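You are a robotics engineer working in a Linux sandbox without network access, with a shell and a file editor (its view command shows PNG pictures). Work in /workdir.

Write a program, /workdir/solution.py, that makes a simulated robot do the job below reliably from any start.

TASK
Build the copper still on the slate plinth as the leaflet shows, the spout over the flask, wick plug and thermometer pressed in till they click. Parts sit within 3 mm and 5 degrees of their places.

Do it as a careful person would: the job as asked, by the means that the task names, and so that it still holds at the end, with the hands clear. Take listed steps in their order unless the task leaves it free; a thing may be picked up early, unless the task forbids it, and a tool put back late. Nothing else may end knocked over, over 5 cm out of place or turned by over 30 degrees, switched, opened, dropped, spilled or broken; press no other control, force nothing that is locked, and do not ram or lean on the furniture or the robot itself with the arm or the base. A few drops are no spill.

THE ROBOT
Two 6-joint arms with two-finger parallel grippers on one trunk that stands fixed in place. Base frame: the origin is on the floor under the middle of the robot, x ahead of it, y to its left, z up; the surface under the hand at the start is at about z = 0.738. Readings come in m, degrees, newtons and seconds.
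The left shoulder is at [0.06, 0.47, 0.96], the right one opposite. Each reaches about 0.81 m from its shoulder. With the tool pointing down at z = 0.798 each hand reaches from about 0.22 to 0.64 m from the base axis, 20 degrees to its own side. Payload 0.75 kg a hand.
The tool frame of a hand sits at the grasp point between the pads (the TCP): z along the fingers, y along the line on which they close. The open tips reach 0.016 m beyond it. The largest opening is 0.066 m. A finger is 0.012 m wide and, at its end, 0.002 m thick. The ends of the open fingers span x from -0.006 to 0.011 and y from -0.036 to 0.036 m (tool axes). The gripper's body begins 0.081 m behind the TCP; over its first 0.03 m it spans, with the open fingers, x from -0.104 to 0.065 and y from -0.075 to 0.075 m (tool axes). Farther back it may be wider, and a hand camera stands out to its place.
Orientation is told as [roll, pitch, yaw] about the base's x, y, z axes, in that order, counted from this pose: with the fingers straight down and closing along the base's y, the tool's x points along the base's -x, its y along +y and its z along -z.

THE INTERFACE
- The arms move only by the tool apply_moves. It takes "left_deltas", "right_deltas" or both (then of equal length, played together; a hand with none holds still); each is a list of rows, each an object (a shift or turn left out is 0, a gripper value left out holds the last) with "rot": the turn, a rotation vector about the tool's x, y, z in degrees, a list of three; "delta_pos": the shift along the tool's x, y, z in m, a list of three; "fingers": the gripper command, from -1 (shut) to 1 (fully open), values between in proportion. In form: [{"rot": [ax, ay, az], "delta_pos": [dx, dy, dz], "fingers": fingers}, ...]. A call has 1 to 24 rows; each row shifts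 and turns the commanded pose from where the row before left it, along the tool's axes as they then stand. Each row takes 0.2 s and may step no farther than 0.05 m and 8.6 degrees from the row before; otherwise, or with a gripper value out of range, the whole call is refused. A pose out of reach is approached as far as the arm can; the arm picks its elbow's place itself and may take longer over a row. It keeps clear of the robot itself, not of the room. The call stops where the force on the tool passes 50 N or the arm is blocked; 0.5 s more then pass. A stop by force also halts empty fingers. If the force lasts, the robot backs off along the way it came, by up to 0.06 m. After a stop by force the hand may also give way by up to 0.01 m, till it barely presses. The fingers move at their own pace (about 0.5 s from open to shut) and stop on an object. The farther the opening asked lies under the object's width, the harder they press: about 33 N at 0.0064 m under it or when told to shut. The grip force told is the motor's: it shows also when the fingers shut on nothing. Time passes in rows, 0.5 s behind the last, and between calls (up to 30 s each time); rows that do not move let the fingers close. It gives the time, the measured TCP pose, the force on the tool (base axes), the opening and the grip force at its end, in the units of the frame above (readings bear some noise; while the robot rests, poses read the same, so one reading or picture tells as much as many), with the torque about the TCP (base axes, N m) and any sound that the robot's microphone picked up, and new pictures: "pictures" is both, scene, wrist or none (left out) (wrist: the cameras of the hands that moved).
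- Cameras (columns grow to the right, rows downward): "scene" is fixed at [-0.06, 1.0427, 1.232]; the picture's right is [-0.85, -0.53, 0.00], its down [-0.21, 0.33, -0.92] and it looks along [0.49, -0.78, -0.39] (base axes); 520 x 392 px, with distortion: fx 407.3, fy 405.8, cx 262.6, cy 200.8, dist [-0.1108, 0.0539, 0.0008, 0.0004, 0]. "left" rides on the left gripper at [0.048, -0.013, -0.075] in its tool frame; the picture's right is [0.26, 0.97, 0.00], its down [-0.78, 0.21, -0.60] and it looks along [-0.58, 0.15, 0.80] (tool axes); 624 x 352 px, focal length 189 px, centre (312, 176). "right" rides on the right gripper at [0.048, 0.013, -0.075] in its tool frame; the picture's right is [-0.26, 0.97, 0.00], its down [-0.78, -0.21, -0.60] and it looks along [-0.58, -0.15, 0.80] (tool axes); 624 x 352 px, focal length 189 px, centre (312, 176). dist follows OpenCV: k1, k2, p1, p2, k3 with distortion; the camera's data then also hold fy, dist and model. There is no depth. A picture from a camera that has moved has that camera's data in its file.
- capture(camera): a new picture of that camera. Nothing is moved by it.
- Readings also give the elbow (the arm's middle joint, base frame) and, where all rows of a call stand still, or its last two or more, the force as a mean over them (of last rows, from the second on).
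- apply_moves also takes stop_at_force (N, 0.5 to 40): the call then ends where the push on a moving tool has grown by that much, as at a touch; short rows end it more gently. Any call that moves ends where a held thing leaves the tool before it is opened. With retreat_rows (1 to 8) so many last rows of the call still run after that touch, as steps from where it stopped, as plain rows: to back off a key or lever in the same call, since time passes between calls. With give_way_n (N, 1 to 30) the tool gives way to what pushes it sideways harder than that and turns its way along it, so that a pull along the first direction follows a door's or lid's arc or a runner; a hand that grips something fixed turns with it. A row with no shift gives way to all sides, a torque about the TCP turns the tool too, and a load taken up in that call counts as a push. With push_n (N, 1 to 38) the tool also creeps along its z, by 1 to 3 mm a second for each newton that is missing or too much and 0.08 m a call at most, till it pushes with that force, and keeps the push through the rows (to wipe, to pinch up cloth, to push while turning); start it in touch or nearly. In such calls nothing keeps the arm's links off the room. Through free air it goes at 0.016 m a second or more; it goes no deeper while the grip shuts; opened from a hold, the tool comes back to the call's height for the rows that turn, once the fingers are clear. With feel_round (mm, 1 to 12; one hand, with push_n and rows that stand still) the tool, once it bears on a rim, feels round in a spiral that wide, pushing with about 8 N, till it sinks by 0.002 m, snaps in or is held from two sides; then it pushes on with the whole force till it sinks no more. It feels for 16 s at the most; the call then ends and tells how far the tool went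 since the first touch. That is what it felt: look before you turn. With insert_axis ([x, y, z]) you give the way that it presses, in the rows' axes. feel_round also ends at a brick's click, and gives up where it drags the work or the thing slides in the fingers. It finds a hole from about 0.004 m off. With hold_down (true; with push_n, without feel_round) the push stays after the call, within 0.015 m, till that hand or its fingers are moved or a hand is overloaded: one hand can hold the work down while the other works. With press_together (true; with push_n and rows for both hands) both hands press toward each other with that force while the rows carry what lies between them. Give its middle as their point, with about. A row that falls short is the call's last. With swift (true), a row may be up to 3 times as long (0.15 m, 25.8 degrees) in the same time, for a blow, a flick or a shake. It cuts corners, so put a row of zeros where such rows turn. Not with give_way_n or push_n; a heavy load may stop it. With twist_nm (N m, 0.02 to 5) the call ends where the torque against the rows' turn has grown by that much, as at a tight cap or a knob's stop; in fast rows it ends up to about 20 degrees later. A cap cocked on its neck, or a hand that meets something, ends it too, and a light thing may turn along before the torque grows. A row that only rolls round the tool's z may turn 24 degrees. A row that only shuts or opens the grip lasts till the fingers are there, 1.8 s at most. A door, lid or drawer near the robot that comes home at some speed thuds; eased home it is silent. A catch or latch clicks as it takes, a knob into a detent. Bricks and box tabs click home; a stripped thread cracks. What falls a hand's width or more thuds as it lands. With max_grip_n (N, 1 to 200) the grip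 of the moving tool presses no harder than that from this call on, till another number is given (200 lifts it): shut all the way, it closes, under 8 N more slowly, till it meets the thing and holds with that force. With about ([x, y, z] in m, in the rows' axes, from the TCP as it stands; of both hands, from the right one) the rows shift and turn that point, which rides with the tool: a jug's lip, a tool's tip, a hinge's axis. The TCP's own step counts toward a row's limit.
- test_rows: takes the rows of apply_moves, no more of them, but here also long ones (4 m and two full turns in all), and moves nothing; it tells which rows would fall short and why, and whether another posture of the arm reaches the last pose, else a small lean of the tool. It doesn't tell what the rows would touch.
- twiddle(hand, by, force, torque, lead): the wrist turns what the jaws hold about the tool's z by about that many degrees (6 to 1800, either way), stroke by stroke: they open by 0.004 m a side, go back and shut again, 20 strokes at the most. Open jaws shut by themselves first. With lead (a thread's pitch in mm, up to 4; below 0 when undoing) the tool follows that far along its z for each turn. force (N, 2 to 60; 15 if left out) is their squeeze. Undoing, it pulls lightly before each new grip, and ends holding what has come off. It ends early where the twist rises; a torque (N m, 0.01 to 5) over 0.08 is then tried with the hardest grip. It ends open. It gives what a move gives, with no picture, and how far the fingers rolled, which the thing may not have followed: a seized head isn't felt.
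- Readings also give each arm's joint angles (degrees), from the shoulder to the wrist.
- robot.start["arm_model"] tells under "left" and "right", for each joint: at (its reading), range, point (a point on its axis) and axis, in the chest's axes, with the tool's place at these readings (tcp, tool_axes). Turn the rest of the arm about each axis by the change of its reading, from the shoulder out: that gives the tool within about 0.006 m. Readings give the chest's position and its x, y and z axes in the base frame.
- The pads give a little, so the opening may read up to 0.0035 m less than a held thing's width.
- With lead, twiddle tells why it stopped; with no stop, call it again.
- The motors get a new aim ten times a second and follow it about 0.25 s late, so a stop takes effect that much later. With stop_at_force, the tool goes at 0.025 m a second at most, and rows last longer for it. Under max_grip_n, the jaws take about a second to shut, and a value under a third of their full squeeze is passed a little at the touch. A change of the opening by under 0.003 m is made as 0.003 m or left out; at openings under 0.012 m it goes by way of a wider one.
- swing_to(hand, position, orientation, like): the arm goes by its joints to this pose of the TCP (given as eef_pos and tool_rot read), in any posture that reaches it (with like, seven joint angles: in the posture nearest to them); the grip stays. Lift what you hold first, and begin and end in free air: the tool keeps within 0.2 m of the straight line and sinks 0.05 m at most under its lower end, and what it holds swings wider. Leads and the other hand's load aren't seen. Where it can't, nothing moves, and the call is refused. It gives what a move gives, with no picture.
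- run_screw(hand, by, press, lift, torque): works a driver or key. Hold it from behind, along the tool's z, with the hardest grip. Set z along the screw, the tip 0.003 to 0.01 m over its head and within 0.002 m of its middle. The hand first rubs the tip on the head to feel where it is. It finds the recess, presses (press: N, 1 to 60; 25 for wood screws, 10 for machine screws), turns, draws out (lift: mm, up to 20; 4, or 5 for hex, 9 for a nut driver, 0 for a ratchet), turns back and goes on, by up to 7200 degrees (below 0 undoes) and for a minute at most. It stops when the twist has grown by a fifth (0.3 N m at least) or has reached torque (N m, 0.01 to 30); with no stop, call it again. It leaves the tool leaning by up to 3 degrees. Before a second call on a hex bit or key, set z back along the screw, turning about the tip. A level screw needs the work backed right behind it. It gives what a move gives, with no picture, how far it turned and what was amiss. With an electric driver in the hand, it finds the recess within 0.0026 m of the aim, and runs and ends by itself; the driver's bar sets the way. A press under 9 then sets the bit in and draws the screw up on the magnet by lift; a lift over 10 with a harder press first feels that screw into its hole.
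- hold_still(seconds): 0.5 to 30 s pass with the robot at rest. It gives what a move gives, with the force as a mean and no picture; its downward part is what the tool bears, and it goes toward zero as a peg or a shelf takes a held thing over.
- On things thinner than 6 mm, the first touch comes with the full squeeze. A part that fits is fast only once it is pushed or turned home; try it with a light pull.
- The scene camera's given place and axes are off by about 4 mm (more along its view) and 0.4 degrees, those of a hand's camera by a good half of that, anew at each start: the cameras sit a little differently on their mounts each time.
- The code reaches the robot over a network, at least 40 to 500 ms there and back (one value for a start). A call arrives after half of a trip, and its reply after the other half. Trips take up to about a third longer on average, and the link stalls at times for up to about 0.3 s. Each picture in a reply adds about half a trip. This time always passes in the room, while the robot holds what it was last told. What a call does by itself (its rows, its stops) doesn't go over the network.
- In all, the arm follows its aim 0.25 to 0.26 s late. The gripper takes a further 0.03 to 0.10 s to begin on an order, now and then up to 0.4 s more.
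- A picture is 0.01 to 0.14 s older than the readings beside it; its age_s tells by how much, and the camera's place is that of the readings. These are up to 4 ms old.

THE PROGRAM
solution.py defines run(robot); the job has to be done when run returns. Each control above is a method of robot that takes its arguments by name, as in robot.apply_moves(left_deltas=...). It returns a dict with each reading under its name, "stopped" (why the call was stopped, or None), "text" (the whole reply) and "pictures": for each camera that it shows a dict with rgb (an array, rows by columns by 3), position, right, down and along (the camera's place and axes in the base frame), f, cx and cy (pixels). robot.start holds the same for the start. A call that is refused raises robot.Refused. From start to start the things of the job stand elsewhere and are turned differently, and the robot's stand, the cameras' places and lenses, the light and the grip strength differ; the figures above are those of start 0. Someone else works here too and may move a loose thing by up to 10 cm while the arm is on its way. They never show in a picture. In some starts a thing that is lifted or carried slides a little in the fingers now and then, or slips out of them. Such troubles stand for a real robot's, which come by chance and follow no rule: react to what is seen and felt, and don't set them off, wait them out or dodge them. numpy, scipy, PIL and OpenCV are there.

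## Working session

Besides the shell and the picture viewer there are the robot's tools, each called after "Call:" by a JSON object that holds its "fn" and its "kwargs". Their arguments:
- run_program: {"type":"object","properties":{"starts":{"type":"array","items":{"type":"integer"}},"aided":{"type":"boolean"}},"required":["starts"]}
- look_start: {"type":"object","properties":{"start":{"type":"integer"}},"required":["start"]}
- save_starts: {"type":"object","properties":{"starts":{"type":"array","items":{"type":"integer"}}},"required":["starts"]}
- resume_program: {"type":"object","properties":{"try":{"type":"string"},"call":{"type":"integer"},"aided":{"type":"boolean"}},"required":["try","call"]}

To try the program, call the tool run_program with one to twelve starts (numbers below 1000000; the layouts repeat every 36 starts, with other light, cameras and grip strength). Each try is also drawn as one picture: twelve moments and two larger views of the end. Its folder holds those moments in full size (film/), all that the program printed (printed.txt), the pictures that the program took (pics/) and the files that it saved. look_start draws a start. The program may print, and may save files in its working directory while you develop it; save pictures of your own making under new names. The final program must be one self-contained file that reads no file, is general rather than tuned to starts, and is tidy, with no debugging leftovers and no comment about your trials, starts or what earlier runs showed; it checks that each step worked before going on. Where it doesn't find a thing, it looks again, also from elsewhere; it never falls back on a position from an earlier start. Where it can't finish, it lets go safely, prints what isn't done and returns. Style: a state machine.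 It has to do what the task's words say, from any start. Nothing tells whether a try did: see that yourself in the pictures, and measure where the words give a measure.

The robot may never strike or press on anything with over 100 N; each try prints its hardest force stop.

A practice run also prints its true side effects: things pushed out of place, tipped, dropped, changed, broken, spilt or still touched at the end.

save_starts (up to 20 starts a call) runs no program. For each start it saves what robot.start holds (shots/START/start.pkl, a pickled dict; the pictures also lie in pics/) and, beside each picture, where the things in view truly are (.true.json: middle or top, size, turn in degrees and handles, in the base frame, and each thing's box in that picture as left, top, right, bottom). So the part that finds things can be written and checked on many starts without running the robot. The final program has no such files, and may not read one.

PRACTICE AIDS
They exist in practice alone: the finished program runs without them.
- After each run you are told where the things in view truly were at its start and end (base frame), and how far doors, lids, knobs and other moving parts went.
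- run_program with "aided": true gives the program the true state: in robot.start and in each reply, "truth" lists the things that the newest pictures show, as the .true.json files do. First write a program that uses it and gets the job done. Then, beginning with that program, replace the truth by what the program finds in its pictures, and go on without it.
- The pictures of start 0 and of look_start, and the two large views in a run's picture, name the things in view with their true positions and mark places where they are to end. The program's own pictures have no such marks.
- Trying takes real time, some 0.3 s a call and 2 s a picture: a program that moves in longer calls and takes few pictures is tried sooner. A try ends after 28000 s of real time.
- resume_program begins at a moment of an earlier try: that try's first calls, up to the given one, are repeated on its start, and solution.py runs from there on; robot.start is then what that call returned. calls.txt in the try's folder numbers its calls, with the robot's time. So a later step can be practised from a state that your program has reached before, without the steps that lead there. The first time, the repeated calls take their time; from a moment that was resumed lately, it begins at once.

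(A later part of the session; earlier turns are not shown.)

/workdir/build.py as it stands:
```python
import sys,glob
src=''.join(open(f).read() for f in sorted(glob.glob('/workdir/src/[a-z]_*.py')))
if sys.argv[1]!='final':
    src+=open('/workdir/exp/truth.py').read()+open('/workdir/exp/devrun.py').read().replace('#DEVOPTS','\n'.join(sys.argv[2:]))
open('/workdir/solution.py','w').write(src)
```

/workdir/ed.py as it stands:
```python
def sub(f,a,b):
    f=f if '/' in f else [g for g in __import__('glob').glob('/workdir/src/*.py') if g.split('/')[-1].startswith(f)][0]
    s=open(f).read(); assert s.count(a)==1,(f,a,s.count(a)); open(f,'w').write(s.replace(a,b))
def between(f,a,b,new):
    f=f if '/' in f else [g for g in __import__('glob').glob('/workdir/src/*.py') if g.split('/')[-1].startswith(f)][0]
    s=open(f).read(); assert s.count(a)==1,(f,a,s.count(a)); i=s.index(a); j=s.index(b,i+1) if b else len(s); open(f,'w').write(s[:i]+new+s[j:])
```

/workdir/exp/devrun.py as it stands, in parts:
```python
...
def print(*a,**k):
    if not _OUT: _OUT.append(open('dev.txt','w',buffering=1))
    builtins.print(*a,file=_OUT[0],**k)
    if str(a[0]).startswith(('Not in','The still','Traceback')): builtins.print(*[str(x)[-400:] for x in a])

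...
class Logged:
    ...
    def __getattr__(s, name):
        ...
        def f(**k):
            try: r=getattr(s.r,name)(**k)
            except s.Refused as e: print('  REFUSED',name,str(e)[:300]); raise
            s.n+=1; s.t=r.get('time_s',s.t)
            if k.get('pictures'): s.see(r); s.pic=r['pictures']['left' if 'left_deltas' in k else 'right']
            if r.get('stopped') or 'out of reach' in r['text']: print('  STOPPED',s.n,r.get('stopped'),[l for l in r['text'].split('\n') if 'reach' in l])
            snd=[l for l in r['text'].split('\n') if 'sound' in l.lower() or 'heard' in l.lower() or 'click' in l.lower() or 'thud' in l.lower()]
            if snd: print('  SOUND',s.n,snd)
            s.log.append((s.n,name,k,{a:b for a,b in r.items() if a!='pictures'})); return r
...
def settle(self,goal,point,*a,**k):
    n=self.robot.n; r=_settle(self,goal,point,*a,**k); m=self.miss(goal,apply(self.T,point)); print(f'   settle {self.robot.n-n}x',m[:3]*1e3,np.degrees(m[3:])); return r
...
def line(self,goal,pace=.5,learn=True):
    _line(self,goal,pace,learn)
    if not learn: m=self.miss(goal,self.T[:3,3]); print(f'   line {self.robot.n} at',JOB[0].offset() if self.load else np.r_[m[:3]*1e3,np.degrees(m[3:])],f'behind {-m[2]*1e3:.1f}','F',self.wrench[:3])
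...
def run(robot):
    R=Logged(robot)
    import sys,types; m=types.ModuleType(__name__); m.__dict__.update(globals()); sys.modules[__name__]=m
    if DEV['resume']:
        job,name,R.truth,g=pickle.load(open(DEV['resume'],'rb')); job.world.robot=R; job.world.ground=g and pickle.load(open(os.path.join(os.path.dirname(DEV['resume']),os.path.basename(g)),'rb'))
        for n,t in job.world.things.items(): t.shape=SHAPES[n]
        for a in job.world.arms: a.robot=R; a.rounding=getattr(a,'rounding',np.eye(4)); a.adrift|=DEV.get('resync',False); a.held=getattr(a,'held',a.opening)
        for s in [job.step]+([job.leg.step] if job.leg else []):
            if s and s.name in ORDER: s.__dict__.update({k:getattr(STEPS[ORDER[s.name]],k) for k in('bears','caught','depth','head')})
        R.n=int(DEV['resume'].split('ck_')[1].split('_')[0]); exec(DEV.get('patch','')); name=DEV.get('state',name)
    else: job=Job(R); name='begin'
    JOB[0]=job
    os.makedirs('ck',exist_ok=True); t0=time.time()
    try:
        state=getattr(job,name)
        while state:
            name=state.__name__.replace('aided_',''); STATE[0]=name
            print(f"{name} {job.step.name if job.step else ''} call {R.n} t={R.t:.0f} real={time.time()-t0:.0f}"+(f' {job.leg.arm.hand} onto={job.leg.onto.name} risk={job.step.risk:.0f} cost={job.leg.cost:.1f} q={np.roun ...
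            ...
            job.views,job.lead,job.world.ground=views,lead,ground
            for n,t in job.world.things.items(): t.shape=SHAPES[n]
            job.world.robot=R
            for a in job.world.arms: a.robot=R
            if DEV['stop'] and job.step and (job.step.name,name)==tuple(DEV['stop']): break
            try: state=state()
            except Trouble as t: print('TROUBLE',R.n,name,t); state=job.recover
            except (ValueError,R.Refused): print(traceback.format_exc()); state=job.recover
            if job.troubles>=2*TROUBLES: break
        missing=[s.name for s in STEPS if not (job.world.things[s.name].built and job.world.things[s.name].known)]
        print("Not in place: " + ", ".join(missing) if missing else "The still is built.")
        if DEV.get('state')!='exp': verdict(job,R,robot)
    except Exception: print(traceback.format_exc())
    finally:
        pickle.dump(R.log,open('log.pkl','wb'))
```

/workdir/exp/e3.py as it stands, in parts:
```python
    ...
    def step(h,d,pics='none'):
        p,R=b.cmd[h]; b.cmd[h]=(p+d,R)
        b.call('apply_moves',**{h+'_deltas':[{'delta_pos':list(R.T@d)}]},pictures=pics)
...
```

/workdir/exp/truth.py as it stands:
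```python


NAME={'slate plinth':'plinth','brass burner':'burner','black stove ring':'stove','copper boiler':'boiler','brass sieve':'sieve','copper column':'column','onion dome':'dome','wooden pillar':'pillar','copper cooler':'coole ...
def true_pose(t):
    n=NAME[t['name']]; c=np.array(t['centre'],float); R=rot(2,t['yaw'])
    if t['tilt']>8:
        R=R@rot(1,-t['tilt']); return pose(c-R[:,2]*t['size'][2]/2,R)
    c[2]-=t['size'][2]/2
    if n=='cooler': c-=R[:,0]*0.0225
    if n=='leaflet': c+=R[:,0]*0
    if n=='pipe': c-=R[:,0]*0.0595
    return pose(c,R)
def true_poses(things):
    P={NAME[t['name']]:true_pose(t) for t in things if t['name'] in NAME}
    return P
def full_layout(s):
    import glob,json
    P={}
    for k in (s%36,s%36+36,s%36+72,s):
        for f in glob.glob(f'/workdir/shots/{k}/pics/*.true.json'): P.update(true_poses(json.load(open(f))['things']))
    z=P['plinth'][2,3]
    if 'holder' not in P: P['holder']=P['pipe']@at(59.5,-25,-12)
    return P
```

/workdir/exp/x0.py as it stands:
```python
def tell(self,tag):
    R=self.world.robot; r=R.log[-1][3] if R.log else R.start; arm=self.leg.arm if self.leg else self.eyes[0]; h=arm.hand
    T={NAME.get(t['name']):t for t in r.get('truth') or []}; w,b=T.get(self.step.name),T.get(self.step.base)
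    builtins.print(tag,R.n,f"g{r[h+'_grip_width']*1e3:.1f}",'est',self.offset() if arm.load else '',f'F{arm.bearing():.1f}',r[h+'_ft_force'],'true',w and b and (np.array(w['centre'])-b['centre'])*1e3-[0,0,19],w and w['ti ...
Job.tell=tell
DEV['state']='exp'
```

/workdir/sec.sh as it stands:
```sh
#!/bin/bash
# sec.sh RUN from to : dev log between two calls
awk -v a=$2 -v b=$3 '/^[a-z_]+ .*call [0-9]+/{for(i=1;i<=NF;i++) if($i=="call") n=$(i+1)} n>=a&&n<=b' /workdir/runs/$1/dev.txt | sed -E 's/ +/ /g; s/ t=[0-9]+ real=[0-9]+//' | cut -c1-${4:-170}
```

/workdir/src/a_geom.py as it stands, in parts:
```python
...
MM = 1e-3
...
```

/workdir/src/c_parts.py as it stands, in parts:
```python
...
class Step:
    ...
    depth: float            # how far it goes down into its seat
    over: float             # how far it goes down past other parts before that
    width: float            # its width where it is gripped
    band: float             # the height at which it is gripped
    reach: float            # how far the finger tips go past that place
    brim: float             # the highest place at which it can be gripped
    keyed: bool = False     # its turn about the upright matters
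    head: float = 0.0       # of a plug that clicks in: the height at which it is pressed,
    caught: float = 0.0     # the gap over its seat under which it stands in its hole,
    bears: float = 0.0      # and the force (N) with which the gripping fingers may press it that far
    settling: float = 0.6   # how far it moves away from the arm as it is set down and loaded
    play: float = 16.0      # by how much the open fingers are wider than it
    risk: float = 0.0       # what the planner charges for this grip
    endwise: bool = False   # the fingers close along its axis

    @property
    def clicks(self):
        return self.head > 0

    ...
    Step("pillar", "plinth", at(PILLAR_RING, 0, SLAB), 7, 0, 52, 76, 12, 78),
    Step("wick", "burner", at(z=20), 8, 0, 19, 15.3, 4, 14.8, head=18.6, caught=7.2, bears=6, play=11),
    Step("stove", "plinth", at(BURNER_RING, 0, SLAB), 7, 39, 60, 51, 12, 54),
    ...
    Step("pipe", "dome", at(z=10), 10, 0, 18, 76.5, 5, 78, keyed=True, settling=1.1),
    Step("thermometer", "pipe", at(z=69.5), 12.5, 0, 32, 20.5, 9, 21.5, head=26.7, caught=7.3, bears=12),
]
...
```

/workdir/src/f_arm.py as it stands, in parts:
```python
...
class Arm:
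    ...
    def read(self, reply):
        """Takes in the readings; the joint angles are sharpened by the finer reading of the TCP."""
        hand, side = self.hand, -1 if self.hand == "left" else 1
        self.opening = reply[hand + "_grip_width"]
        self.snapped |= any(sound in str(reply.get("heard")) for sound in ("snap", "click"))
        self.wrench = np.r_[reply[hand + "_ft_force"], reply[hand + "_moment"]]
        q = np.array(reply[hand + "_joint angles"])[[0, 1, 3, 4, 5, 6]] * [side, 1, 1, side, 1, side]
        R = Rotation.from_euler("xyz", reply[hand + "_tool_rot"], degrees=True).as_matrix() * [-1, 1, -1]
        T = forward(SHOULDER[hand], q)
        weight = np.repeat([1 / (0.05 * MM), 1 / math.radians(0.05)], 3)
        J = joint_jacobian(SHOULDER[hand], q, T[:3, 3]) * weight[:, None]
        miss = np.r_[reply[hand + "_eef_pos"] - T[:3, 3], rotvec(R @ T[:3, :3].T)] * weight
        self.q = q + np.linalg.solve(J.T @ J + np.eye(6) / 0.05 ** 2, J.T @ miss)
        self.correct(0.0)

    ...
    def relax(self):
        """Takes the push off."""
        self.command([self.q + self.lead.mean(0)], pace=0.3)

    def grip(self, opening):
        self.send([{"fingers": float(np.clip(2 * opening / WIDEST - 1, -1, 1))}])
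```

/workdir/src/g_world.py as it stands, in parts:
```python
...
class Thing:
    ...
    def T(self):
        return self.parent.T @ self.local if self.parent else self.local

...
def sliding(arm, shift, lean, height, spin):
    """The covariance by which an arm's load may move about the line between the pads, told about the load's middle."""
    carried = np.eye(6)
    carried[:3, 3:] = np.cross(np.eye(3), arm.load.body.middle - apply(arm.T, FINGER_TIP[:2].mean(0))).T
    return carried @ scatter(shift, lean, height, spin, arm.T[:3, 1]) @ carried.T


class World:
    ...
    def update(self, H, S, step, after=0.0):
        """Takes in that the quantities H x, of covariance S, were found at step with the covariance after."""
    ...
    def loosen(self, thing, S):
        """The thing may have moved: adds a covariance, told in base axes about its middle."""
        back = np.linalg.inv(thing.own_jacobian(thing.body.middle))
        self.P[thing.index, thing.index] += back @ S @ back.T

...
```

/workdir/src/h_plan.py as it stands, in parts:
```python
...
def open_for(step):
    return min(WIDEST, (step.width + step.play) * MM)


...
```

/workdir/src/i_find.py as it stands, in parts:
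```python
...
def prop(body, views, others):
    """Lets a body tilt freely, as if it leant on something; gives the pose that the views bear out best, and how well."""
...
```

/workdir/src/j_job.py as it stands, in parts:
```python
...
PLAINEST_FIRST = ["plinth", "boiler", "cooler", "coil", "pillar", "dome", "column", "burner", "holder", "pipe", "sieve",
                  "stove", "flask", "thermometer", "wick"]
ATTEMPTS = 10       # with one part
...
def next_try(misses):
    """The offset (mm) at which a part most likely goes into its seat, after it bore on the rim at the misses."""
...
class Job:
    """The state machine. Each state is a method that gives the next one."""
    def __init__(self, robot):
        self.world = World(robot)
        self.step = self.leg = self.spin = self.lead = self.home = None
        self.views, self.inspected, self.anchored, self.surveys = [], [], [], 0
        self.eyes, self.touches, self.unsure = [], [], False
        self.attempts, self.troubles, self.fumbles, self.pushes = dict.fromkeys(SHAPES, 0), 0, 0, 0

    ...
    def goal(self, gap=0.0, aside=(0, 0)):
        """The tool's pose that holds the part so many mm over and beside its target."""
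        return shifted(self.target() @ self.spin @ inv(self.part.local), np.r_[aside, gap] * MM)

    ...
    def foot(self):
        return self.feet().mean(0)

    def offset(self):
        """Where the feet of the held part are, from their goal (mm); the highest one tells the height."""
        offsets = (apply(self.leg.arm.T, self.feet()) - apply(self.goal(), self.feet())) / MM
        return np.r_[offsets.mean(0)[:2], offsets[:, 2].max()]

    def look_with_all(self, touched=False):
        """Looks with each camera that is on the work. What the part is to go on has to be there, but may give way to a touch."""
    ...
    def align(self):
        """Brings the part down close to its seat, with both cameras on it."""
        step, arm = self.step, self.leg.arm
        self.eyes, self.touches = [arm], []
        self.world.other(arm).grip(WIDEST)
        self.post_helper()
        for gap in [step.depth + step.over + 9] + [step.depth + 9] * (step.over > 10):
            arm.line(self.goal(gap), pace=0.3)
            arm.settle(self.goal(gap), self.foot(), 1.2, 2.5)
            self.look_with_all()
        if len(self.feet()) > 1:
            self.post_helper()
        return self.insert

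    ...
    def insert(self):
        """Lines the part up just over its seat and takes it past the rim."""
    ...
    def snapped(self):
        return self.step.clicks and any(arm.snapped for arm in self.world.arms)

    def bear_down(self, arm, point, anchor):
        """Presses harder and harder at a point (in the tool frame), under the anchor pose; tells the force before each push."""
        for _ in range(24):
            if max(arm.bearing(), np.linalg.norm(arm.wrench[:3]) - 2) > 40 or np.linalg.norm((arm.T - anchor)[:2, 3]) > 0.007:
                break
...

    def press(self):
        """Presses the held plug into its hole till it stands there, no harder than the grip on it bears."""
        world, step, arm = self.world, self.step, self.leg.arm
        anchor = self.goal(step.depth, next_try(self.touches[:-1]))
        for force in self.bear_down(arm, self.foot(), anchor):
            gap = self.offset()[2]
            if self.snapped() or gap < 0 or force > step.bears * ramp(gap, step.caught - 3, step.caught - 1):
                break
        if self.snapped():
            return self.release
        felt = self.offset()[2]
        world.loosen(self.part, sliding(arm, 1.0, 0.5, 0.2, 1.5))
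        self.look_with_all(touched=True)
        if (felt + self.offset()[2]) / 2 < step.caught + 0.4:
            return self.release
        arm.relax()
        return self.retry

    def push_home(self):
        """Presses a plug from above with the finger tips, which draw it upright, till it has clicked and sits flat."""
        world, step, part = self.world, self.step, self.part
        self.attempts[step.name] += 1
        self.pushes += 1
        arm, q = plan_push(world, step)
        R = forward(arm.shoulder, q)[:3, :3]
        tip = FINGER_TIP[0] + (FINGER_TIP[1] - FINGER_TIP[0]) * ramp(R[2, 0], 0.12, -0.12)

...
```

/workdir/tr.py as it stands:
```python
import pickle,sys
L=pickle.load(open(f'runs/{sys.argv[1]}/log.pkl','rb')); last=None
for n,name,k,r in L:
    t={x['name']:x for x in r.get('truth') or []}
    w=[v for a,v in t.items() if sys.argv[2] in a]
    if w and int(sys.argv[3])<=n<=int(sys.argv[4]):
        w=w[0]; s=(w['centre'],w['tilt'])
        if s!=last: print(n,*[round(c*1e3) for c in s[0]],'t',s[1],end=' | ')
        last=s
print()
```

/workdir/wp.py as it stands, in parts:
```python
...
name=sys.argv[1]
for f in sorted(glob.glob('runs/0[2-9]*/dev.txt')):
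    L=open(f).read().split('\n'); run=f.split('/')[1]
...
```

```bash
cd /workdir && cat > wr.py <<'EOF'
# wr.py name base first: true gap / tilt through press and release
import glob,re,sys,pickle,numpy as np
name={'wick':'wick plug','thermometer':'round thermometer'}[sys.argv[1]]
for f in sorted(glob.glob('runs/0[2-9]*/dev.txt')):
    run=f.split('/')[1]
    if int(run[:3])<int(sys.argv[2]): continue
    txt=open(f).read(); ns=[int(x) for x in re.findall(r'press %s call \d+(?:.*\n)(?:  .*\n)*release %s call (\d+)'%(sys.argv[1],sys.argv[1]),txt)]
    if not ns: continue
    try: L={n:(k,r) for n,_,k,r in pickle.load(open(f.replace('dev.txt','log.pkl'),'rb'))}
    except Exception: continue
    for n in ns:
        h='left' if 'left_deltas' in L[n+1][0] else 'right'; T={}; o=[]; last=None
        n0=max(int(x) for x in re.findall(r'insert %s call (\d+)'%sys.argv[1],txt)+[min(L)] if int(x)<=n)
        for m in sorted(L):
            if m>n+3: break
            T.update({t['name']:t for t in L[m][1].get('truth') or []})
            if m<n0 or name not in T or 'brass burner' not in T: continue
            z=(T[name]['centre'][2]-T['brass burner']['centre'][2])*1e3-(19.4 if 'wick' in name else 238.8); s=f"{z:.0f}t{T[name]['tilt']}"
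            if m>n: o.append('|'+s)
            elif z<(9 if 'wick' in name else 12):
                F=L[m][1][h+'_ft_force'][2]
                if s!=last: o.append(s+f':{F:.0f}')
                else: o[-1]=o[-1].split('-')[0]+f'-{F:.0f}'
                last=s
        r=L[n][1][h+'_tool_rot']; lean=np.degrees(np.arccos(np.cos(np.radians(r[0]))*np.cos(np.radians(r[1]))))
        print(run[:3],run[9:],f'lean{lean:.0f}',*o)
EOF
python wr.py wick 29 | cut -c1-210
```

```text
029 75 lean47 8t0:2 7t0:4-5 6t0:7-13 5t0:16 4t0:17-22 1t0:23-25 -35 |-0t0 |-0t0 |-0t0
029 77 lean55 9t2:2 7t2:3-6 6t2:8-11 5t2:16-19 4t2:19 4t1:23-22 2t8:23-27 1t8:32 1t7:34 |-0t7 |1t7 |1t7
029 78 lean68 8t1:2-4 7t1:6-6 6t1:11-12 5t1:15-16 4t1:19-22 3t3:23-2 |3t3 |3t3 |3t3
029 79 lean55 9t2:-2 8t3:3-4 7t3:7-9 6t3:11-13 6t2:17 5t3:18-19 4t3:22 4t1:25-28 1t2:29-38 |1t2 |1t1 |1t1
030 104 lean43 9t0:1 8t1:2-2 8t0:-1 7t1:4 6t1:5-6 5t1:11-12 4t1:14-15 3t1:17-19 1t1:24-32 |1t1 |1t1 |1t1
030 88 lean56 8t5:2 7t5:3 6t5:5 5t5:8 5t4:6 1t4:10 1t3:13-15 -0t3:17 -30 |1t2 |1t2 |1t2
030 91 lean46 8t1:1 7t1:1-3 6t1:4 4t1:6 2t1:7 1t1:11-28 |1t1 |1t1 |1t1
030 93 lean53 7t3:3-4 8t2:3 7t2:3-5 6t2:6 5t3:9 4t3:12 1t3:12-16 -0t2:20 -31 |1t3 |1t1 |1t1
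031 104 lean43 9t1:1-2 7t1:3-4 6t1:7-8 5t1:11-13 4t1:15-17 1t1:19-29 |1t1 |1t1 |1t1
031 80 lean55 8t2:4-5 7t2:6-7 6t2:12 5t2:12-15 4t2:17 2t2:17 |2t2 |2t2 |2t2
031 81 lean73 9t3:2-0 8t3:3 7t3:4 6t2:6-7 5t2:9 4t3:11 3t3:10 -0t3:11 |-0t3 |-0t3 |-0t3
031 86 lean57 8t1:1 6t1:2-6 5t1:8 4t1:10 3t1:13 1t1:12 -0t1:15 |-0t1 |-0t1 |-0t1
031 93 lean51 8t2:2-2 9t1:0 8t2:3 7t2:6 6t2:6-8 6t3:9-8 4t3:12 1t4:10 |1t3 |1t3 |1t3
036 87 lean56 8t2:1 7t2:4-6 6t2:7-12 5t1:12 4t1:14 4t0:16 2t4:18-32 |2t4 |2t4 |2t4
036 90 lean10 8t1:1 8t0:1-2 8t3:2 7t3:5-6 6t3:12 6t2:14-16 5t2:19 5t1:20 4t1:22 4t4:24 4t6:26-25 |4t6 |4t6 |4t6
036 92 lean45 8t1:3 7t1:5-5 6t1:7-7 5t1:12 6t0:14-14 5t0:16-22 4t0:25-26 2t0:27-27 |1t0 |1t0 |1t0
036 95 lean64 9t1:2 8t6:2 7t6:3-5 6t6:7-9 5t7:9-10 4t7:11 3t7:14 1t8:13-12 |1t8 |1t8 |1t8
037 101 lean42 8t0:2 7t3:2 6t3:4-5 5t2:7 4t3:8 1t4:7 |1t4 |1t4 |1t4
037 96 lean47 9t2:2 8t2:4 7t2:5 6t2:7-9 4t1:12-12 3t1:12 1t1:16 |1t1 |1t1 |1t1
037 97 lean55 9t3:1-2 9t2:1 7t3:2-4 6t3:6 6t2:8-10 5t3:12 4t3:14-16 3t3:15 -0t3:17 |-0t3 |-0t3 |-0t3
037 98 lean56 7t1:2-4 6t1:6 6t2:5 5t2:9 5t1:9 4t1:13-15 3t1:17 1t0:16 -0t0:20 |-0t0 |-0t1 |-0t1
037 99 lean53 9t1:2 8t1:2 7t1:6 6t1:8-12 5t1:15-16 4t1:18-20 3t1:23-26 1t2:27 |1t2 |1t2 |1t2
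039 102 lean44 9t2:2 8t2:3-4 6t2:7-8 5t1:8-12 4t1:13-15 3t1:17 2t2:17 1t2:22 |1t2 |1t2 |1t2
039 106 lean56 7t2:1 8t2:2--3 8t1:4-4 7t2:6-9 6t2:10 5t2:12 5t1:14 5t2:14 4t2:18-20 -0t1:24 |-0t1 |-0t1 |-0t1
039 107 lean44 8t3:--5 9t2:1 8t2:3 6t2:6-8 6t1:9 5t1:11 4t1:14-16 1t1:18 |1t1 |1t1 |1t1
039 126 lean12 8t1:0-4 7t1:6-7 6t1:10-16 5t2:15-19 4t2:21-24 3t2:26 -0t1:24 |-0t1 |-0t0 |-0t0
039 130 lean53 9t1:2--0 9t2:-2 8t1:4 7t1:5-6 6t1:10-12 5t1:12 5t4:12 4t4:15-17 4t5:20-20 |4t5 |4t5 |4t5
041 113 lean56 8t1:2-2 7t1:4 6t1:7-8 6t0:10 5t0:12-14 4t0:15-21 3t1:22 1t1:26 |1t0 |1t0 |1t0
041 124 lean77 9t2:-4 9t1:1 7t1:1 6t2:4 5t2:7 4t2:7 3t2:8 1t2:9 |1t2 |1t2 |1t2
041 127 lean44 9t1:0 8t2:2-4 7t2:7 6t2:7 6t1:10-10 6t0:14 5t1:16 4t1:17-24 2t1:26-30 |2t1 |2t1 |2t1
041 129 lean45 9t1:1 8t1:1 7t1:3 6t1:5 5t1:7 4t1:8 3t0:9 1t1:9 |1t1 |1t1 |1t1
041 140 lean43 9t1:-2 8t1:2 7t1:5 7t0:6-7 6t0:7 6t1:10-12 5t0:15-16 4t0:19 4t1:24 4t0:26 1t0:27 |1t0 |1t0 |1t0
046 136 lean44 9t1:1-2 8t1:2-3 7t1:6 6t1:9-10 5t0:14 4t1:15-17 1t1:18 |-0t1 |1t1 |1t1
046 147 lean46 8t1:2-2 7t1:3 6t1:4-5 5t1:6 4t1:9 2t1:8 1t1:9 |1t1 |1t1 |1t1
046 151 lean46 8t1:2 7t1:3 6t1:5-5 5t1:8 4t1:8-11 2t1:11-16 1t1:17-25 |1t1 |1t1 |1t1
046 158 lean65 9t1:2 8t1:3 7t2:4 6t2:6-10 4t2:11-13 4t3:13 3t4:17 3t5:19-20 |3t5 |3t5 |3t5
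046 208 lean42 9t1:0 8t1:2-6 7t1:8 6t3:8 5t3:11-11 4t3:14 1t3:15 |1t3 |1t3 |1t3
049 209 lean42 8t1:3-5 7t1:6 7t2:8-11 6t2:13 6t1:17 5t0:16 5t1:19-22 4t0:25-27 1t0:28 |1t0 |1t1 |1t1
049 211 lean1 6t2:3-5 5t2:4 4t2:6 2t2:6 -0t1:13 |-0t1 |-0t1 |-0t1
049 212 lean45 9t1:1-1 8t1:-3 7t1:--4 9t0:1 7t1:3 6t1:3 5t1:5 4t1:6 2t0:6 -0t0:7 |-0t0 |-0t0 |-0t0
049 213 lean42 9t0:1-1 8t1:-2 8t2:3-4 7t1:4 7t2:8 6t1:8-12 5t1:10 5t0:12 4t8:14 4t9:16 4t10:19-19 |4t10 |4t10 |4t10
050 213 lean42 6t1:8-13 5t1:11 5t0:12 4t9:14-4 |4t9 |4t10 |4t10
050 213 lean23 8t0:2-3 7t0:4-6 6t3:8-13 5t2:13 4t9:14-4 4t10:2-4 4t9:4 |4t9 |4t11 |4t11
050 213 lean30 9t0:1-2 8t0:1 8t1:3-4 7t1:6 6t1:10-13 4t10:13-0 5t10:0-1 |4t10 |4t10 |4t10
052 213 lean42 6t1:10-10 5t1:11-13 5t3:13 4t6:14 4t7:15-14 |4t7 |4t7 |4t7
056 214 lean55 8t5:2 8t6:4 6t6:6-7 6t5:10-8 5t5:10-12 4t5:13 4t4:14 2t4:16-31 |2t4 |2t4 |2t4
056 215 lean43 9t1:1 8t1:4-5 7t1:6-8 6t1:8 6t2:12-11 6t0:14 5t2:15 5t3:15 4t9:18 4t10:18-18 |4t10 |4t10 |4t10
056 216 lean0 9t2:0-1 8t2:1-3 7t2:5 6t2:7 6t4:10 5t7:11 5t8:10-13 |6t8 |-24t89 |-24t90
056 217 lean55 9t2:2 8t2:4 7t2:5-7 6t2:9-15 5t2:14-20 4t2:22-25 3t2:26-29 2t2:30-29 |2t2 |2t2 |2t2
056 218 lean45 8t0:2 7t0:3 6t0:5-6 4t0:10-10 3t0:12 2t0:11-17 1t0:19-29 |1t0 |1t0 |1t0
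057 216 lean1 8t4:2-5 8t3:6 7t1:9 5t22:11-10 4t22:6 |4t22 |-41t62 |-44t90
060 213 lean42 9t1:1 8t0:3 7t0:6-6 |7t1 |9t1 |9t1
060 216 lean1 8t1:1-3 7t1:4 6t1:6-6 |6t1 |8t3 |8t3
060 219 lean46 9t1:2 7t1:4 6t1:3-4 5t1:7 4t1:7-6 |4t1 |4t1 |4t1
060 220 lean53 8t1:4 7t1:5-6 6t1:6-6 |6t1 |6t1 |6t1
060 221 lean55 8t2:-4 7t2:3 6t2:4-5 5t2:7 4t2:8-8 |5t2 |4t1 |4t1
061 235 lean46 8t0:2 7t1:2-2 6t1:3 5t1:5-5 |5t1 |5t1 |5t1
061 237 lean52 7t3:5 8t1:4 7t1:6 6t1:7-7 |6t1 |6t2 |6t2
061 244 lean55 7t1:2 6t1:6-8 |5t1 |6t0 |6t0
061 248 lean43 8t1:2 7t1:5 6t1:6-6 |7t1 |7t1 |7t1
062 232 lean64 7t1:3-3 6t1:5 5t1:5-6 |5t1 |5t1 |5t1
065 222 lean66 8t2:4 7t2:6-7 6t2:8-8 |7t2 |4t54 |-44t90
065 223 lean46 9t0:1 8t0:3 7t0:4-6 6t1:8 6t0:9-9 |6t0 |8t1 |8t1
065 224 lean55 9t4:0 6t4:3-5 5t4:6-6 |5t4 |5t4 |5t4
065 225 lean73 8t3:1 6t3:4-6 5t3:7-8 |5t3 |5t3 |5t3
065 226 lean50 8t3:3 7t4:4 7t3:5 6t3:9-9 |5t4 |6t3 |6t3
```

```bash
cd /workdir
cat > exp/x1.py <<'EOF'
def exp(self):
    arm=self.leg.arm; self.tell('start')
    arm.relax(); self.tell('relax'); w=arm.opening; h=arm.hand
    for d in (.4,.8,1.2,1.6,2.0,2.4):
        arm.grip(w+d*MM); self.tell(f'open{d} {self.world.robot.log[-1][3][h+"_finger_force"]}')
        arm.grip(w+(d-3.2)*MM); self.tell(f' shut {self.world.robot.log[-1][3][h+"_finger_force"]}')
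    arm.grip(open_for(self.step)); self.tell('open')
Job.exp=exp
EOF
python build.py dev "DEV['resume']='/workdir/runs/065_start222/ck/ck_465_release.pkl'" "$(cat exp/x0.py exp/x1.py)"
```

```text
(no output)
```

Call:
{"fn": "resume_program", "kwargs": {"try": "065_start222", "call": 465, "aided": true}}

```text
start 222: the program ran to its end; ended at 807 s after 14 calls; force stops 0; side effects: none; picture: runs/069_start222/film.png
truly, at the start (base frame, m): slate plinth middle [0.637, 0.095, 0.761], turned -4.0 degrees; brass burner middle [0.362, 0.433, 0.762], turned -60.0 degrees; black stove ring middle [0.351, 0.238, 0.777], turned -129.0 degrees; copper boiler middle [0.534, 0.32, 0.788], turned -14.0 degrees; brass sieve middle [0.318, 0.017, 0.765], turned 101.0 degrees; copper column middle [0.399, 0.126, 0.773], turned 67.0 degrees; onion dome middle [0.326, 0.351, 0.78], turned 104.0 degrees; wooden pillar middle [0.443, -0.188, 0.789], turned 169.0 degrees; copper cooler middle [0.325, -0.193, 0.789], turned -174.0 degrees; cooling coil middle [0.374, -0.362, 0.795], turned 104.0 degrees; receiving flask middle [0.344, -0.276, 0.779], turned -74.0 degrees; swan neck pipe middle [0.663, -0.232, 0.801], turned -74.0 degrees; wick plug middle [0.416, 0.038, 0.757], turned -64.0 degrees; round thermometer middle [0.645, -0.352, 0.761], turned 44.0 degrees; pipe holder middle [0.639, -0.239, 0.781], turned -74.0 degrees; knurled spindle middle [0.411, 0.564, 0.798], turned -86.0 degrees
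truly, at the end (base frame, m): slate plinth middle [0.597, 0.112, 0.761], turned 19.0 degrees; brass burner middle [0.517, 0.084, 0.782], turned -170.0 degrees; black stove ring middle [0.351, 0.238, 0.777], turned -129.0 degrees; copper boiler middle [0.534, 0.32, 0.788], turned -14.0 degrees; brass sieve middle [0.318, 0.017, 0.765], turned 101.0 degrees; copper column middle [0.399, 0.126, 0.773], turned 67.0 degrees; onion dome middle [0.326, 0.351, 0.78], turned 104.0 degrees; wooden pillar middle [0.63, 0.124, 0.809], turned -161.0 degrees; copper cooler middle [0.325, -0.193, 0.789], turned -174.0 degrees; receiving flask middle [0.699, 0.148, 0.799], turned -46.0 degrees; swan neck pipe middle [0.663, -0.232, 0.801], turned -74.0 degrees; wick plug middle [0.613, 0.086, 0.777], turned -87.0 degrees; round thermometer middle [0.645, -0.352, 0.761], turned 44.0 degrees; pipe holder middle [0.639, -0.239, 0.781], turned -74.0 degrees; leaflet middle [0.698, 0.476, 0.881], turned -85.0 degrees
start 465 g17.4 est [ 1.  -0.2  6.6] F6.3 [-3.2, 3.7, 8.0] true [0. 0. 6.] 2  
relax 466 g17.4 est [1.6 0.3 7.1] F0.5 [-3.5, 2.3, 1.6] true [1. 0. 7.] 2  
open0.4 0.0 467 g17.4 est [1.7 0.3 7.1] F0.0 [-1.0, 2.7, 0.8] true [ 87.   1. -20.] 55  
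 shut 0.1 468 g14.4 est [1.7 0.3 7.1] F-0.3 [-2.2, 3.0, 0.7] true [ 96.   2. -24.] 90  
open0.8 0.0 469 g18.4 est [1.7 0.3 7.1] F-0.2 [-2.3, 2.8, 0.8] true [ 96.   2. -24.] 90  
 shut 0.1 470 g15.4 est [1.7 0.3 7.2] F-0.4 [-1.7, 2.8, 0.4] true [ 96.   2. -24.] 90  
open1.2 0.1 471 g18.4 est [1.7 0.2 7.2] F-0.4 [-1.5, 2.2, 0.3] true [ 96.   2. -24.] 90  
 shut 0.0 472 g15.4 est [1.7 0.2 7.2] F0.1 [-2.0, 2.8, 1.0] true [ 96.   2. -24.] 90  
open1.6 0.1 473 g19.4 est [1.7 0.2 7.2] F-0.2 [-2.0, 3.0, 0.7] true [ 96.   2. -24.] 90  
 shut 0.2 474 g15.4 est [1.7 0.2 7.2] F-1.0 [-1.1, 2.3, -0.4] true [ 96.   2. -24.] 90  
open2.0 0.0 475 g19.4 est [ 1.6 -0.   7.2] F-1.3 [-1.5, 3.2, -0.4] true [ 96.   2. -24.] 90  
 shut 0.0 476 g16.4 est [ 1.6 -0.1  7.2] F0.2 [-2.1, 2.7, 1.0] true [ 96.   2. -24.] 90  
open2.4 0.0 477 g19.4 est [ 1.7 -0.2  7.2] F-0.1 [-1.5, 1.5, 0.4] true [ 96.   2. -24.] 90  
 shut 0.1 478 g16.4 est [ 1.7 -0.2  7.3] F0.0 [-2.0, 2.6, 0.8] true [ 96.   2. -24.] 90  
open 479 g30.4 est [ 1.7 -0.2  7.3] F0.4 [-1.1, 2.9, 1.2] true [ 96.   2. -24.] 90  
Not in place: wick, stove, boiler, sieve, column, dome, cooler, coil, pipe, thermometer
```

```bash
cd /workdir && cat > exp/x1.py <<'EOF'
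def exp(self):
    arm=self.leg.arm; step=self.step; self.tell('start')
    for i in range(6):
        arm.relax()
        arm.settle(self.goal(step.depth+0.3),self.foot(),0.5,0.5,1.0,learn=False); self.tell('stood')
        arm.relax(); arm.grip(open_for(step)); self.tell('  open')
        arm.grip(0.0)
        if arm.opening<.015: break
        self.world.loosen(self.part, sliding(arm, 1.0, 0.5, 0.2, 3)); self.look_with_all(touched=True)
        arm.line(self.goal(17),pace=.3); self.touches=[]; self.insert(); self.tell('bears')
Job.exp=exp
EOF
python build.py dev "DEV['resume']='/workdir/runs/065_start222/ck/ck_465_release.pkl'" "$(cat exp/x0.py exp/x1.py)"
```

```text
(no output)
```

Call:
{"fn": "resume_program", "kwargs": {"try": "065_start222", "call": 465, "aided": true}}

```text
start 222: the program ran to its end; ended at 2394 s after 572 calls; force stops 0; side effects: none; picture: runs/070_start222/film.png
truly, at the start (base frame, m): slate plinth middle [0.637, 0.095, 0.761], turned -4.0 degrees; brass burner middle [0.362, 0.433, 0.762], turned -60.0 degrees; black stove ring middle [0.351, 0.238, 0.777], turned -129.0 degrees; copper boiler middle [0.534, 0.32, 0.788], turned -14.0 degrees; brass sieve middle [0.318, 0.017, 0.765], turned 101.0 degrees; copper column middle [0.399, 0.126, 0.773], turned 67.0 degrees; onion dome middle [0.326, 0.351, 0.78], turned 104.0 degrees; wooden pillar middle [0.443, -0.188, 0.789], turned 169.0 degrees; copper cooler middle [0.325, -0.193, 0.789], turned -174.0 degrees; cooling coil middle [0.374, -0.362, 0.795], turned 104.0 degrees; receiving flask middle [0.344, -0.276, 0.779], turned -74.0 degrees; swan neck pipe middle [0.663, -0.232, 0.801], turned -74.0 degrees; wick plug middle [0.416, 0.038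, 0.757], turned -64.0 degrees; round thermometer middle [0.645, -0.352, 0.761], turned 44.0 degrees; pipe holder middle [0.639, -0.239, 0.781], turned -74.0 degrees; knurled spindle middle [0.411, 0.564, 0.798], turned -86.0 degrees
truly, at the end (base frame, m): slate plinth middle [0.597, 0.112, 0.761], turned 19.0 degrees; brass burner middle [0.518, 0.084, 0.782], turned -169.0 degrees; black stove ring middle [0.351, 0.238, 0.777], turned -129.0 degrees; copper boiler middle [0.534, 0.32, 0.788], turned -14.0 degrees; brass sieve middle [0.318, 0.017, 0.765], turned 101.0 degrees; copper column middle [0.399, 0.126, 0.773], turned 67.0 degrees; onion dome middle [0.326, 0.351, 0.78], turned 104.0 degrees; wooden pillar middle [0.63, 0.124, 0.809], turned -161.0 degrees; copper cooler middle [0.325, -0.193, 0.789], turned -174.0 degrees; cooling coil middle [0.374, -0.362, 0.795], turned 104.0 degrees; receiving flask middle [0.699, 0.148, 0.799], turned -46.0 degrees; swan neck pipe middle [0.663, -0.232, 0.801], turned -74.0 degrees; wick plug middle [0.521, 0.083, 0.805], turned 150.0 degrees; round thermometer middle [0.645, -0.352, 0.761], turned 44.0 degrees; knurled spindle middle [0.411, 0.564, 0.798], turned -86.0 degrees; black hand wheel middle [0.326, 0.565, 0.764], turned -86.0 degrees
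start 465 g17.4 est [ 1.  -0.2  6.6] F6.3 [-3.2, 3.7, 8.0] true [0. 0. 6.] 2  
stood 475 g17.4 est [-0.  -0.2  8.7] F-0.7 [0.9, 0.2, -0.8] true [-1. -1.  8.] 2  
  open 477 g30.4 est [-0.1 -0.4  8.8] F-1.4 [0.6, 0.2, -1.4] true [-2. -3.  4.] 67  
Not in place: wick, stove, boiler, sieve, column, dome, cooler, coil, pipe, thermometer
```

```bash
cd /workdir && ./ds.sh 070_start222; python wr.py wick 70
```

```text
== 070_start222
<TROUBLE 479 exp the wick has swung between the fingers> put_@479 <TROUBLE 485 carry the wick has swung between the fingers> put_@485 <TROUBLE 488 carry the wick has swung between the fingers> put_@488 <TROUBLE 492 carry the wick has swung between the fingers> surv@497 no-siev no-wick insp@541 | wick@550Lc5 t56 s7.2z10 p6.1 e0.5 <TROUBLE 592 check the wick has not stayed where it was put> surv@594 no-siev no-wick insp@642 insp@648 insp@654 insp@661 surv@671 insp@717 no-wick insp@724 insp@731 insp@740 insp@746 insp@755 insp@765 no-wick surv@774 insp@818 insp@825 insp@835 insp@843 insp@850 no-wick insp@858 insp@868 insp@878 insp@886 surv@895 insp@941 no-wick insp@948 insp@958 insp@968 insp@976 insp@986 insp@993 no-wick insp@1002 insp@1011 insp@1020 insp@1027 <Not in place: wick, stove, boiler, sieve, column, dome, cooler, coil, >
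070 222 lean60 8t1:3-3 9t1:2 8t0:4 7t0:5-6 6t0:10-10 |6t0 |4t56 |4t56
```

```bash
cd /workdir && for r in 056_start216 057_start216; do n=$(grep -E "^press wick" runs/$r/dev.txt | tail -1 | awk '{print $4}'); ./sec.sh $r $((n-14)) $((n+16)) 250 | grep -vE "travel|settle"; ls runs/$r/ck | grep -E "press|insert" | tr '\n' ' '; done; python tr.py 056_start216 wick 250 420 | cut -c1-1200
```

```text
insert wick call 300
 look 303 l 0.2s burn(0.53,170,5) wick(0.65,77,0) wick(0.62,78,0) | err vs burn [-0.4 1.4 0.6] tilt 0.8/[2]
 look 304 r 0.2s burn(0.44,84,2) | err vs burn [-0.4 1.4 0.6] tilt 0.8/[2]
 sink 310 True 0.8,-1.2,11.5(F0.7) -0.5,0.2,9.6(o0.06 F0.0) -1.1,0.2,8.3(o0.16 F0.9) -0.9,0.2,7.7(o0.35 F2.6) -1.2,0.4,6.9(o0.49 F4.1)
press wick call 310
 push 311 at [-0.7 0.1 6.5] F 6.4 7.1
 push 312 at [ 0.2 -0. 5.6] F 9.3 9.5
 push 313 at [1.2 0.3 3.2] F 11.9 10.7
 push 314 at [1.2 0.4 3. ] F 10.4 9.5
 push 315 at [0.4 0.5 2.8] F 12.4 10.8
 push 316 at [-0.1 1.1 1.6] F 14.5 12.6
 push 317 at [-1. 1.5 1.3] F 12.3 10.8
 push 318 at [-1. 1.6 1.1] F 13.2 12.5
 look 319 l 0.3s burn(0.61,151,11) wick(0.56,75,9) wick(0.6,71,2) | err vs burn [ 0.3 -0.1 -1.9] tilt 2.5/[8]
 look 320 r 0.2s burn(0.45,78,2) | err vs burn [ 0.4 -0.2 -1.9] tilt 2.5/[8]
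release wick call 320
check wick call 323
 look 324 l 0.2s burn(0.62,190,2) wick(0.2,105,4) | err vs burn [-38. -67.3 13.3] tilt 0.3/[90]
 look 325 r 0.1s burn(0.44,88,1) wick(0.24,55,4) | err vs burn [-38. -67.3 13.3] tilt 0.3/[90]
 stray wick [-3. -3.3 -7.2] 3
 true seat wick [90] [-62.1 46.1 -11. ] pl [-61.7 46.5 -10.5] est [-0.4 -0.3 2.4]
 look 326 l 0.2s burn(0.62,183,1) wick(0.32,89,2) | err vs burn [-41.4 -67.3 5.8] tilt 2.8/[90]
 look 327 r 0.1s burn(0.45,70,2) wick(0.33,42,1) | err vs burn [-40.9 -67.2 4.3] tilt 3.0/[90]
ck_1019_insert.pkl ck_1043_insert.pkl ck_1069_insert.pkl ck_1099_insert.pkl ck_1124_insert.pkl ck_1149_insert.pkl ck_1176_insert.pkl ck_1434_insert.pkl ck_143_insert.pkl ck_1456_insert.pkl ck_1479_insert.pkl ck_1507_insert.pkl ck_1530_insert.pkl ck_1552_insert.pkl ck_1578_insert.pkl ck_1600_insert.pkl ck_1623_insert.pkl ck_1649_insert.pkl ck_201_insert.pkl ck_300_insert.pkl ck_310_press.pkl ck_87_insert.pkl ck_946_insert.pkl ck_970_insert.pkl ck_993_insert.pkl insert wick call 338
 look 341 l 0.2s burn(0.52,193,2) wick(0.59,81,0) wick(0.62,82,0) | err vs burn [-0.8 0.4 0.4] tilt 0.8/[4]
 look 342 r 0.2s burn(0.48,113,3) wick(0.23,16,0) wick(0.42,20,1) | err vs burn [-2.6 1.7 -0. ] tilt 1.0/[4]
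 sink 349 True 1.7,-1.0,12.4(F-0.4) 0.8,-1.3,9.5(o-0.08 F-1.1) 0.1,-0.7,7.7(o-0.08 F0.7) 0.7,-1.3,7.3(o0.09 F3.6) 0.9,-1.3,7.4(o0.29 F4.1) 1.0,-1.4,7.2(o0.49 F4.9)
press wick call 349
 push 350 at [ 0.3 -0.9 6.5] F 9.1 9.2
 push 351 at [-2. 1.4 2. ] F 10.6 10.6
 look 352 l 0.3s burn(0.58,151,4) wick(0.69,72,20) wick(0.72,68,8) | err vs burn [ 2.2 -0.2 -2.6] tilt 22.4/[22]
 look 353 r 0.2s burn(0.49,88,1) | err vs burn [ 1.8 1.6 -2.2] tilt 22.4/[22]
release wick call 353
check wick call 356
 look 357 l 0.1s burn(0.58,199,1) wick(0.22,107,1) | err vs burn [ 251.4 -215. 30.9] tilt 0.8/[90]
 look 358 r 0.2s burn(0.47,98,1) wick(0.18,65,1) | err vs burn [ 251.4 -215. 30.9] tilt 0.8/[90]
 stray wick [ -6.1 -1. -14.6] 7
 true seat wick [90] [-244. -223.1 -31. ] pl [-244.4 -221.6 -30.5] est [0.5 0.9 0.4]
 look 359 l 0.1s burn(0.55,248,0) wick(0.27,45,6) | err vs burn [ 245.2 -216. 16.3] tilt 7.0/[90]
 look 360 r 0.2s burn(0.44,111,1) wickNone | err vs burn [ 245.2 -216. 16.3] tilt 7.0/[90]
TROUBLE 360 check the wick has not stayed where it was put
recover wick call 360
finish wick call 362
Not in place: wick, stove, boiler, sieve, column, dome, cooler, coil, pipe, thermometer
VERDICT wick 329.9 z-30.5 t90 y0; stove 182.7 z-19.5 t0 y0; boiler 331.6 z-69.5 t0 y-0; sieve 142.1 z-130.0 t0 y-0; column 163.5 z-139.5 t0 y0; dome 242.7 z-179.5 t0 y0; cooler 200.5 z-94.2 t0 y-169; coil 292.8 z-104.2 t0 y-0; pipe 341.6 z-178.5 t0 y
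ck_338_insert.pkl ck_349_press.pkl 250 346 1 786 t 1 | 251 346 1 785 t 1 | 252 350 3 759 t 1 | 253 351 4 758 t 1 | 254 350 3 756 t 1 | 255 349 2 753 t 0 | 256 348 2 751 t 0 | 286 348 1 751 t 0 | 287 347 4 784 t 1 | 289 321 45 834 t 0 | 290 440 202 828 t 1 | 295 438 197 809 t 1 | 298 438 198 808 t 1 | 301 439 198 804 t 1 | 302 438 198 801 t 2 | 303 438 198 800 t 2 | 305 438 197 803 t 2 | 306 439 197 802 t 1 | 307 438 198 800 t 2 | 308 437 198 799 t 2 | 310 437 199 798 t 2 | 311 437 198 797 t 2 | 312 438 198 797 t 4 | 313 439 198 796 t 7 | 314 439 199 796 t 8 | 316 438 199 796 t 8 | 317 437 200 796 t 8 | 321 437 200 797 t 8 | 322 465 242 767 t 89 | 323 470 254 767 t 90 | 346 471 254 767 t 90 | 
```

```bash
cd /workdir && cat > e.py <<'EOF'
from ed import *
between('c_','    caught: float = 0.0','    settling: float','''    caught: float = 0.0     # the gap over its seat under which it stays in its hole,
    bears: tuple = ()       # and some gaps, with the force (N) up to which the gripping fingers press it at each
''')
sub('c_','''head=18.6, caught=7.2, bears=6, play=11),''','''play=11,
         head=18.6, caught=5.7, bears=([4.5, 5.5, 6.6, 7.6], [0, 24, 24, 8])),''')
sub('c_',''' head=26.7, caught=7.3, bears=12),''','''
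         head=26.7, caught=7.7, bears=([4.3, 6.3], [0, 12])),''')
between('j_','    def press(self):','    def push_home','''    def press(self):
        """Presses the held plug so far into its hole that it doesn't spring out. Once the grip has slid, a light push has to do."""
        world, step, arm, light = self.world, self.step, self.leg.arm, self.slid
        for force in self.bear_down(arm, self.foot(), self.goal(step.depth, next_try(self.touches[:-1]))):
            if self.snapped() or force > np.interp(self.offset()[2], *step.bears) or light and force > 6:
                break
        if self.snapped():
            return self.release
        felt = self.offset()[2]
        self.slid |= felt < 3.3
        world.loosen(self.part, sliding(arm, 1.0, 0.5, 0.2, 1.5) * (1 + 8 * self.slid))
        self.look_with_all(touched=True)
        if self.slid == light and (felt + self.offset()[2]) / 2 < (7.6 if light else step.caught):
            return self.release
        arm.relax()
        return self.retry

''')
sub('j_','self.eyes, self.touches, self.unsure = [], [], False','self.eyes, self.touches, self.unsure, self.slid = [], [], False, False')
sub('j_','self.eyes, self.touches = [arm], []','self.eyes, self.touches, self.slid = [arm], [], False')
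sub('/workdir/exp/devrun.py',"        R.n=int(","        job.slid=getattr(job,'slid',False)\n        R.n=int(")
EOF
python e.py; python build.py dev "DEV['resume']='/workdir/runs/065_start222/ck/ck_465_release.pkl'" "DEV['state']='press'" "DEV['stop']=('stove','approach')"; sed -i "s/^            if job.troubles>=2\*TROUBLES: break/            if job.troubles>=2*TROUBLES or DEV.get('once') and state==job.recover: break/" exp/devrun.py; python build.py dev "DEV['resume']='/workdir/runs/065_start222/ck/ck_465_release.pkl'" "DEV['state']='press'" "DEV['stop']=('stove','approach')" "DEV['once']=1"
```

```text
(no output)
```

Call:
{"fn": "resume_program", "kwargs": {"try": "065_start222", "call": 465, "aided": true}}

```text
start 222: the program ran to its end; ended at 856 s after 53 calls; force stops 0; side effects: none; picture: runs/071_start222/film.png
truly, at the start (base frame, m): slate plinth middle [0.637, 0.095, 0.761], turned -4.0 degrees; brass burner middle [0.362, 0.433, 0.762], turned -60.0 degrees; black stove ring middle [0.351, 0.238, 0.777], turned -129.0 degrees; copper boiler middle [0.534, 0.32, 0.788], turned -14.0 degrees; brass sieve middle [0.318, 0.017, 0.765], turned 101.0 degrees; copper column middle [0.399, 0.126, 0.773], turned 67.0 degrees; onion dome middle [0.326, 0.351, 0.78], turned 104.0 degrees; wooden pillar middle [0.443, -0.188, 0.789], turned 169.0 degrees; copper cooler middle [0.325, -0.193, 0.789], turned -174.0 degrees; cooling coil middle [0.374, -0.362, 0.795], turned 104.0 degrees; receiving flask middle [0.344, -0.276, 0.779], turned -74.0 degrees; swan neck pipe middle [0.663, -0.232, 0.801], turned -74.0 degrees; wick plug middle [0.416, 0.038, 0.757], turned -64.0 degrees; round thermometer middle [0.645, -0.352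, 0.761], turned 44.0 degrees; pipe holder middle [0.639, -0.239, 0.781], turned -74.0 degrees; knurled spindle middle [0.411, 0.564, 0.798], turned -86.0 degrees
truly, at the end (base frame, m): slate plinth middle [0.597, 0.112, 0.761], turned 19.0 degrees; brass burner middle [0.516, 0.085, 0.782], turned -169.0 degrees; black stove ring middle [0.351, 0.238, 0.777], turned -129.0 degrees; copper boiler middle [0.534, 0.32, 0.788], turned -14.0 degrees; brass sieve middle [0.318, 0.017, 0.765], turned 101.0 degrees; copper column middle [0.399, 0.126, 0.773], turned 67.0 degrees; onion dome middle [0.326, 0.351, 0.78], turned 104.0 degrees; wooden pillar middle [0.63, 0.124, 0.809], turned -161.0 degrees; copper cooler middle [0.325, -0.193, 0.789], turned -174.0 degrees; cooling coil middle [0.374, -0.362, 0.795], turned 104.0 degrees; receiving flask middle [0.698, 0.148, 0.799], turned -46.0 degrees; swan neck pipe middle [0.663, -0.232, 0.801], turned -74.0 degrees; wick plug middle [0.516, 0.085, 0.801], turned 178.0 degrees; round thermometer middle [0.645, -0.352, 0.761], turned 44.0 degrees; pipe holder middle [0.639, -0.239, 0.781], turned -74.0 degrees; leaflet middle [0.698, 0.476, 0.881], turned -85.0 degrees
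Not in place: stove, boiler, sieve, column, dome, cooler, coil, pipe, thermometer
VERDICT stove 225.9 z-19.5 t0 y-0; boiler 236.3 z-69.5 t0 y-0; sieve 209.7 z-130.0 t0 y0; column 124.8 z-139.5 t0 y0; dome 327.8 z-179.5 t0 y0; cooler 422.6 z-94.2 t0 y167; coil 548.8 z-104.2 t0 y0; pipe 289.9 z-177.5 t0 y-93; thermometer 454.8 z-259.5 t0 y0;
```

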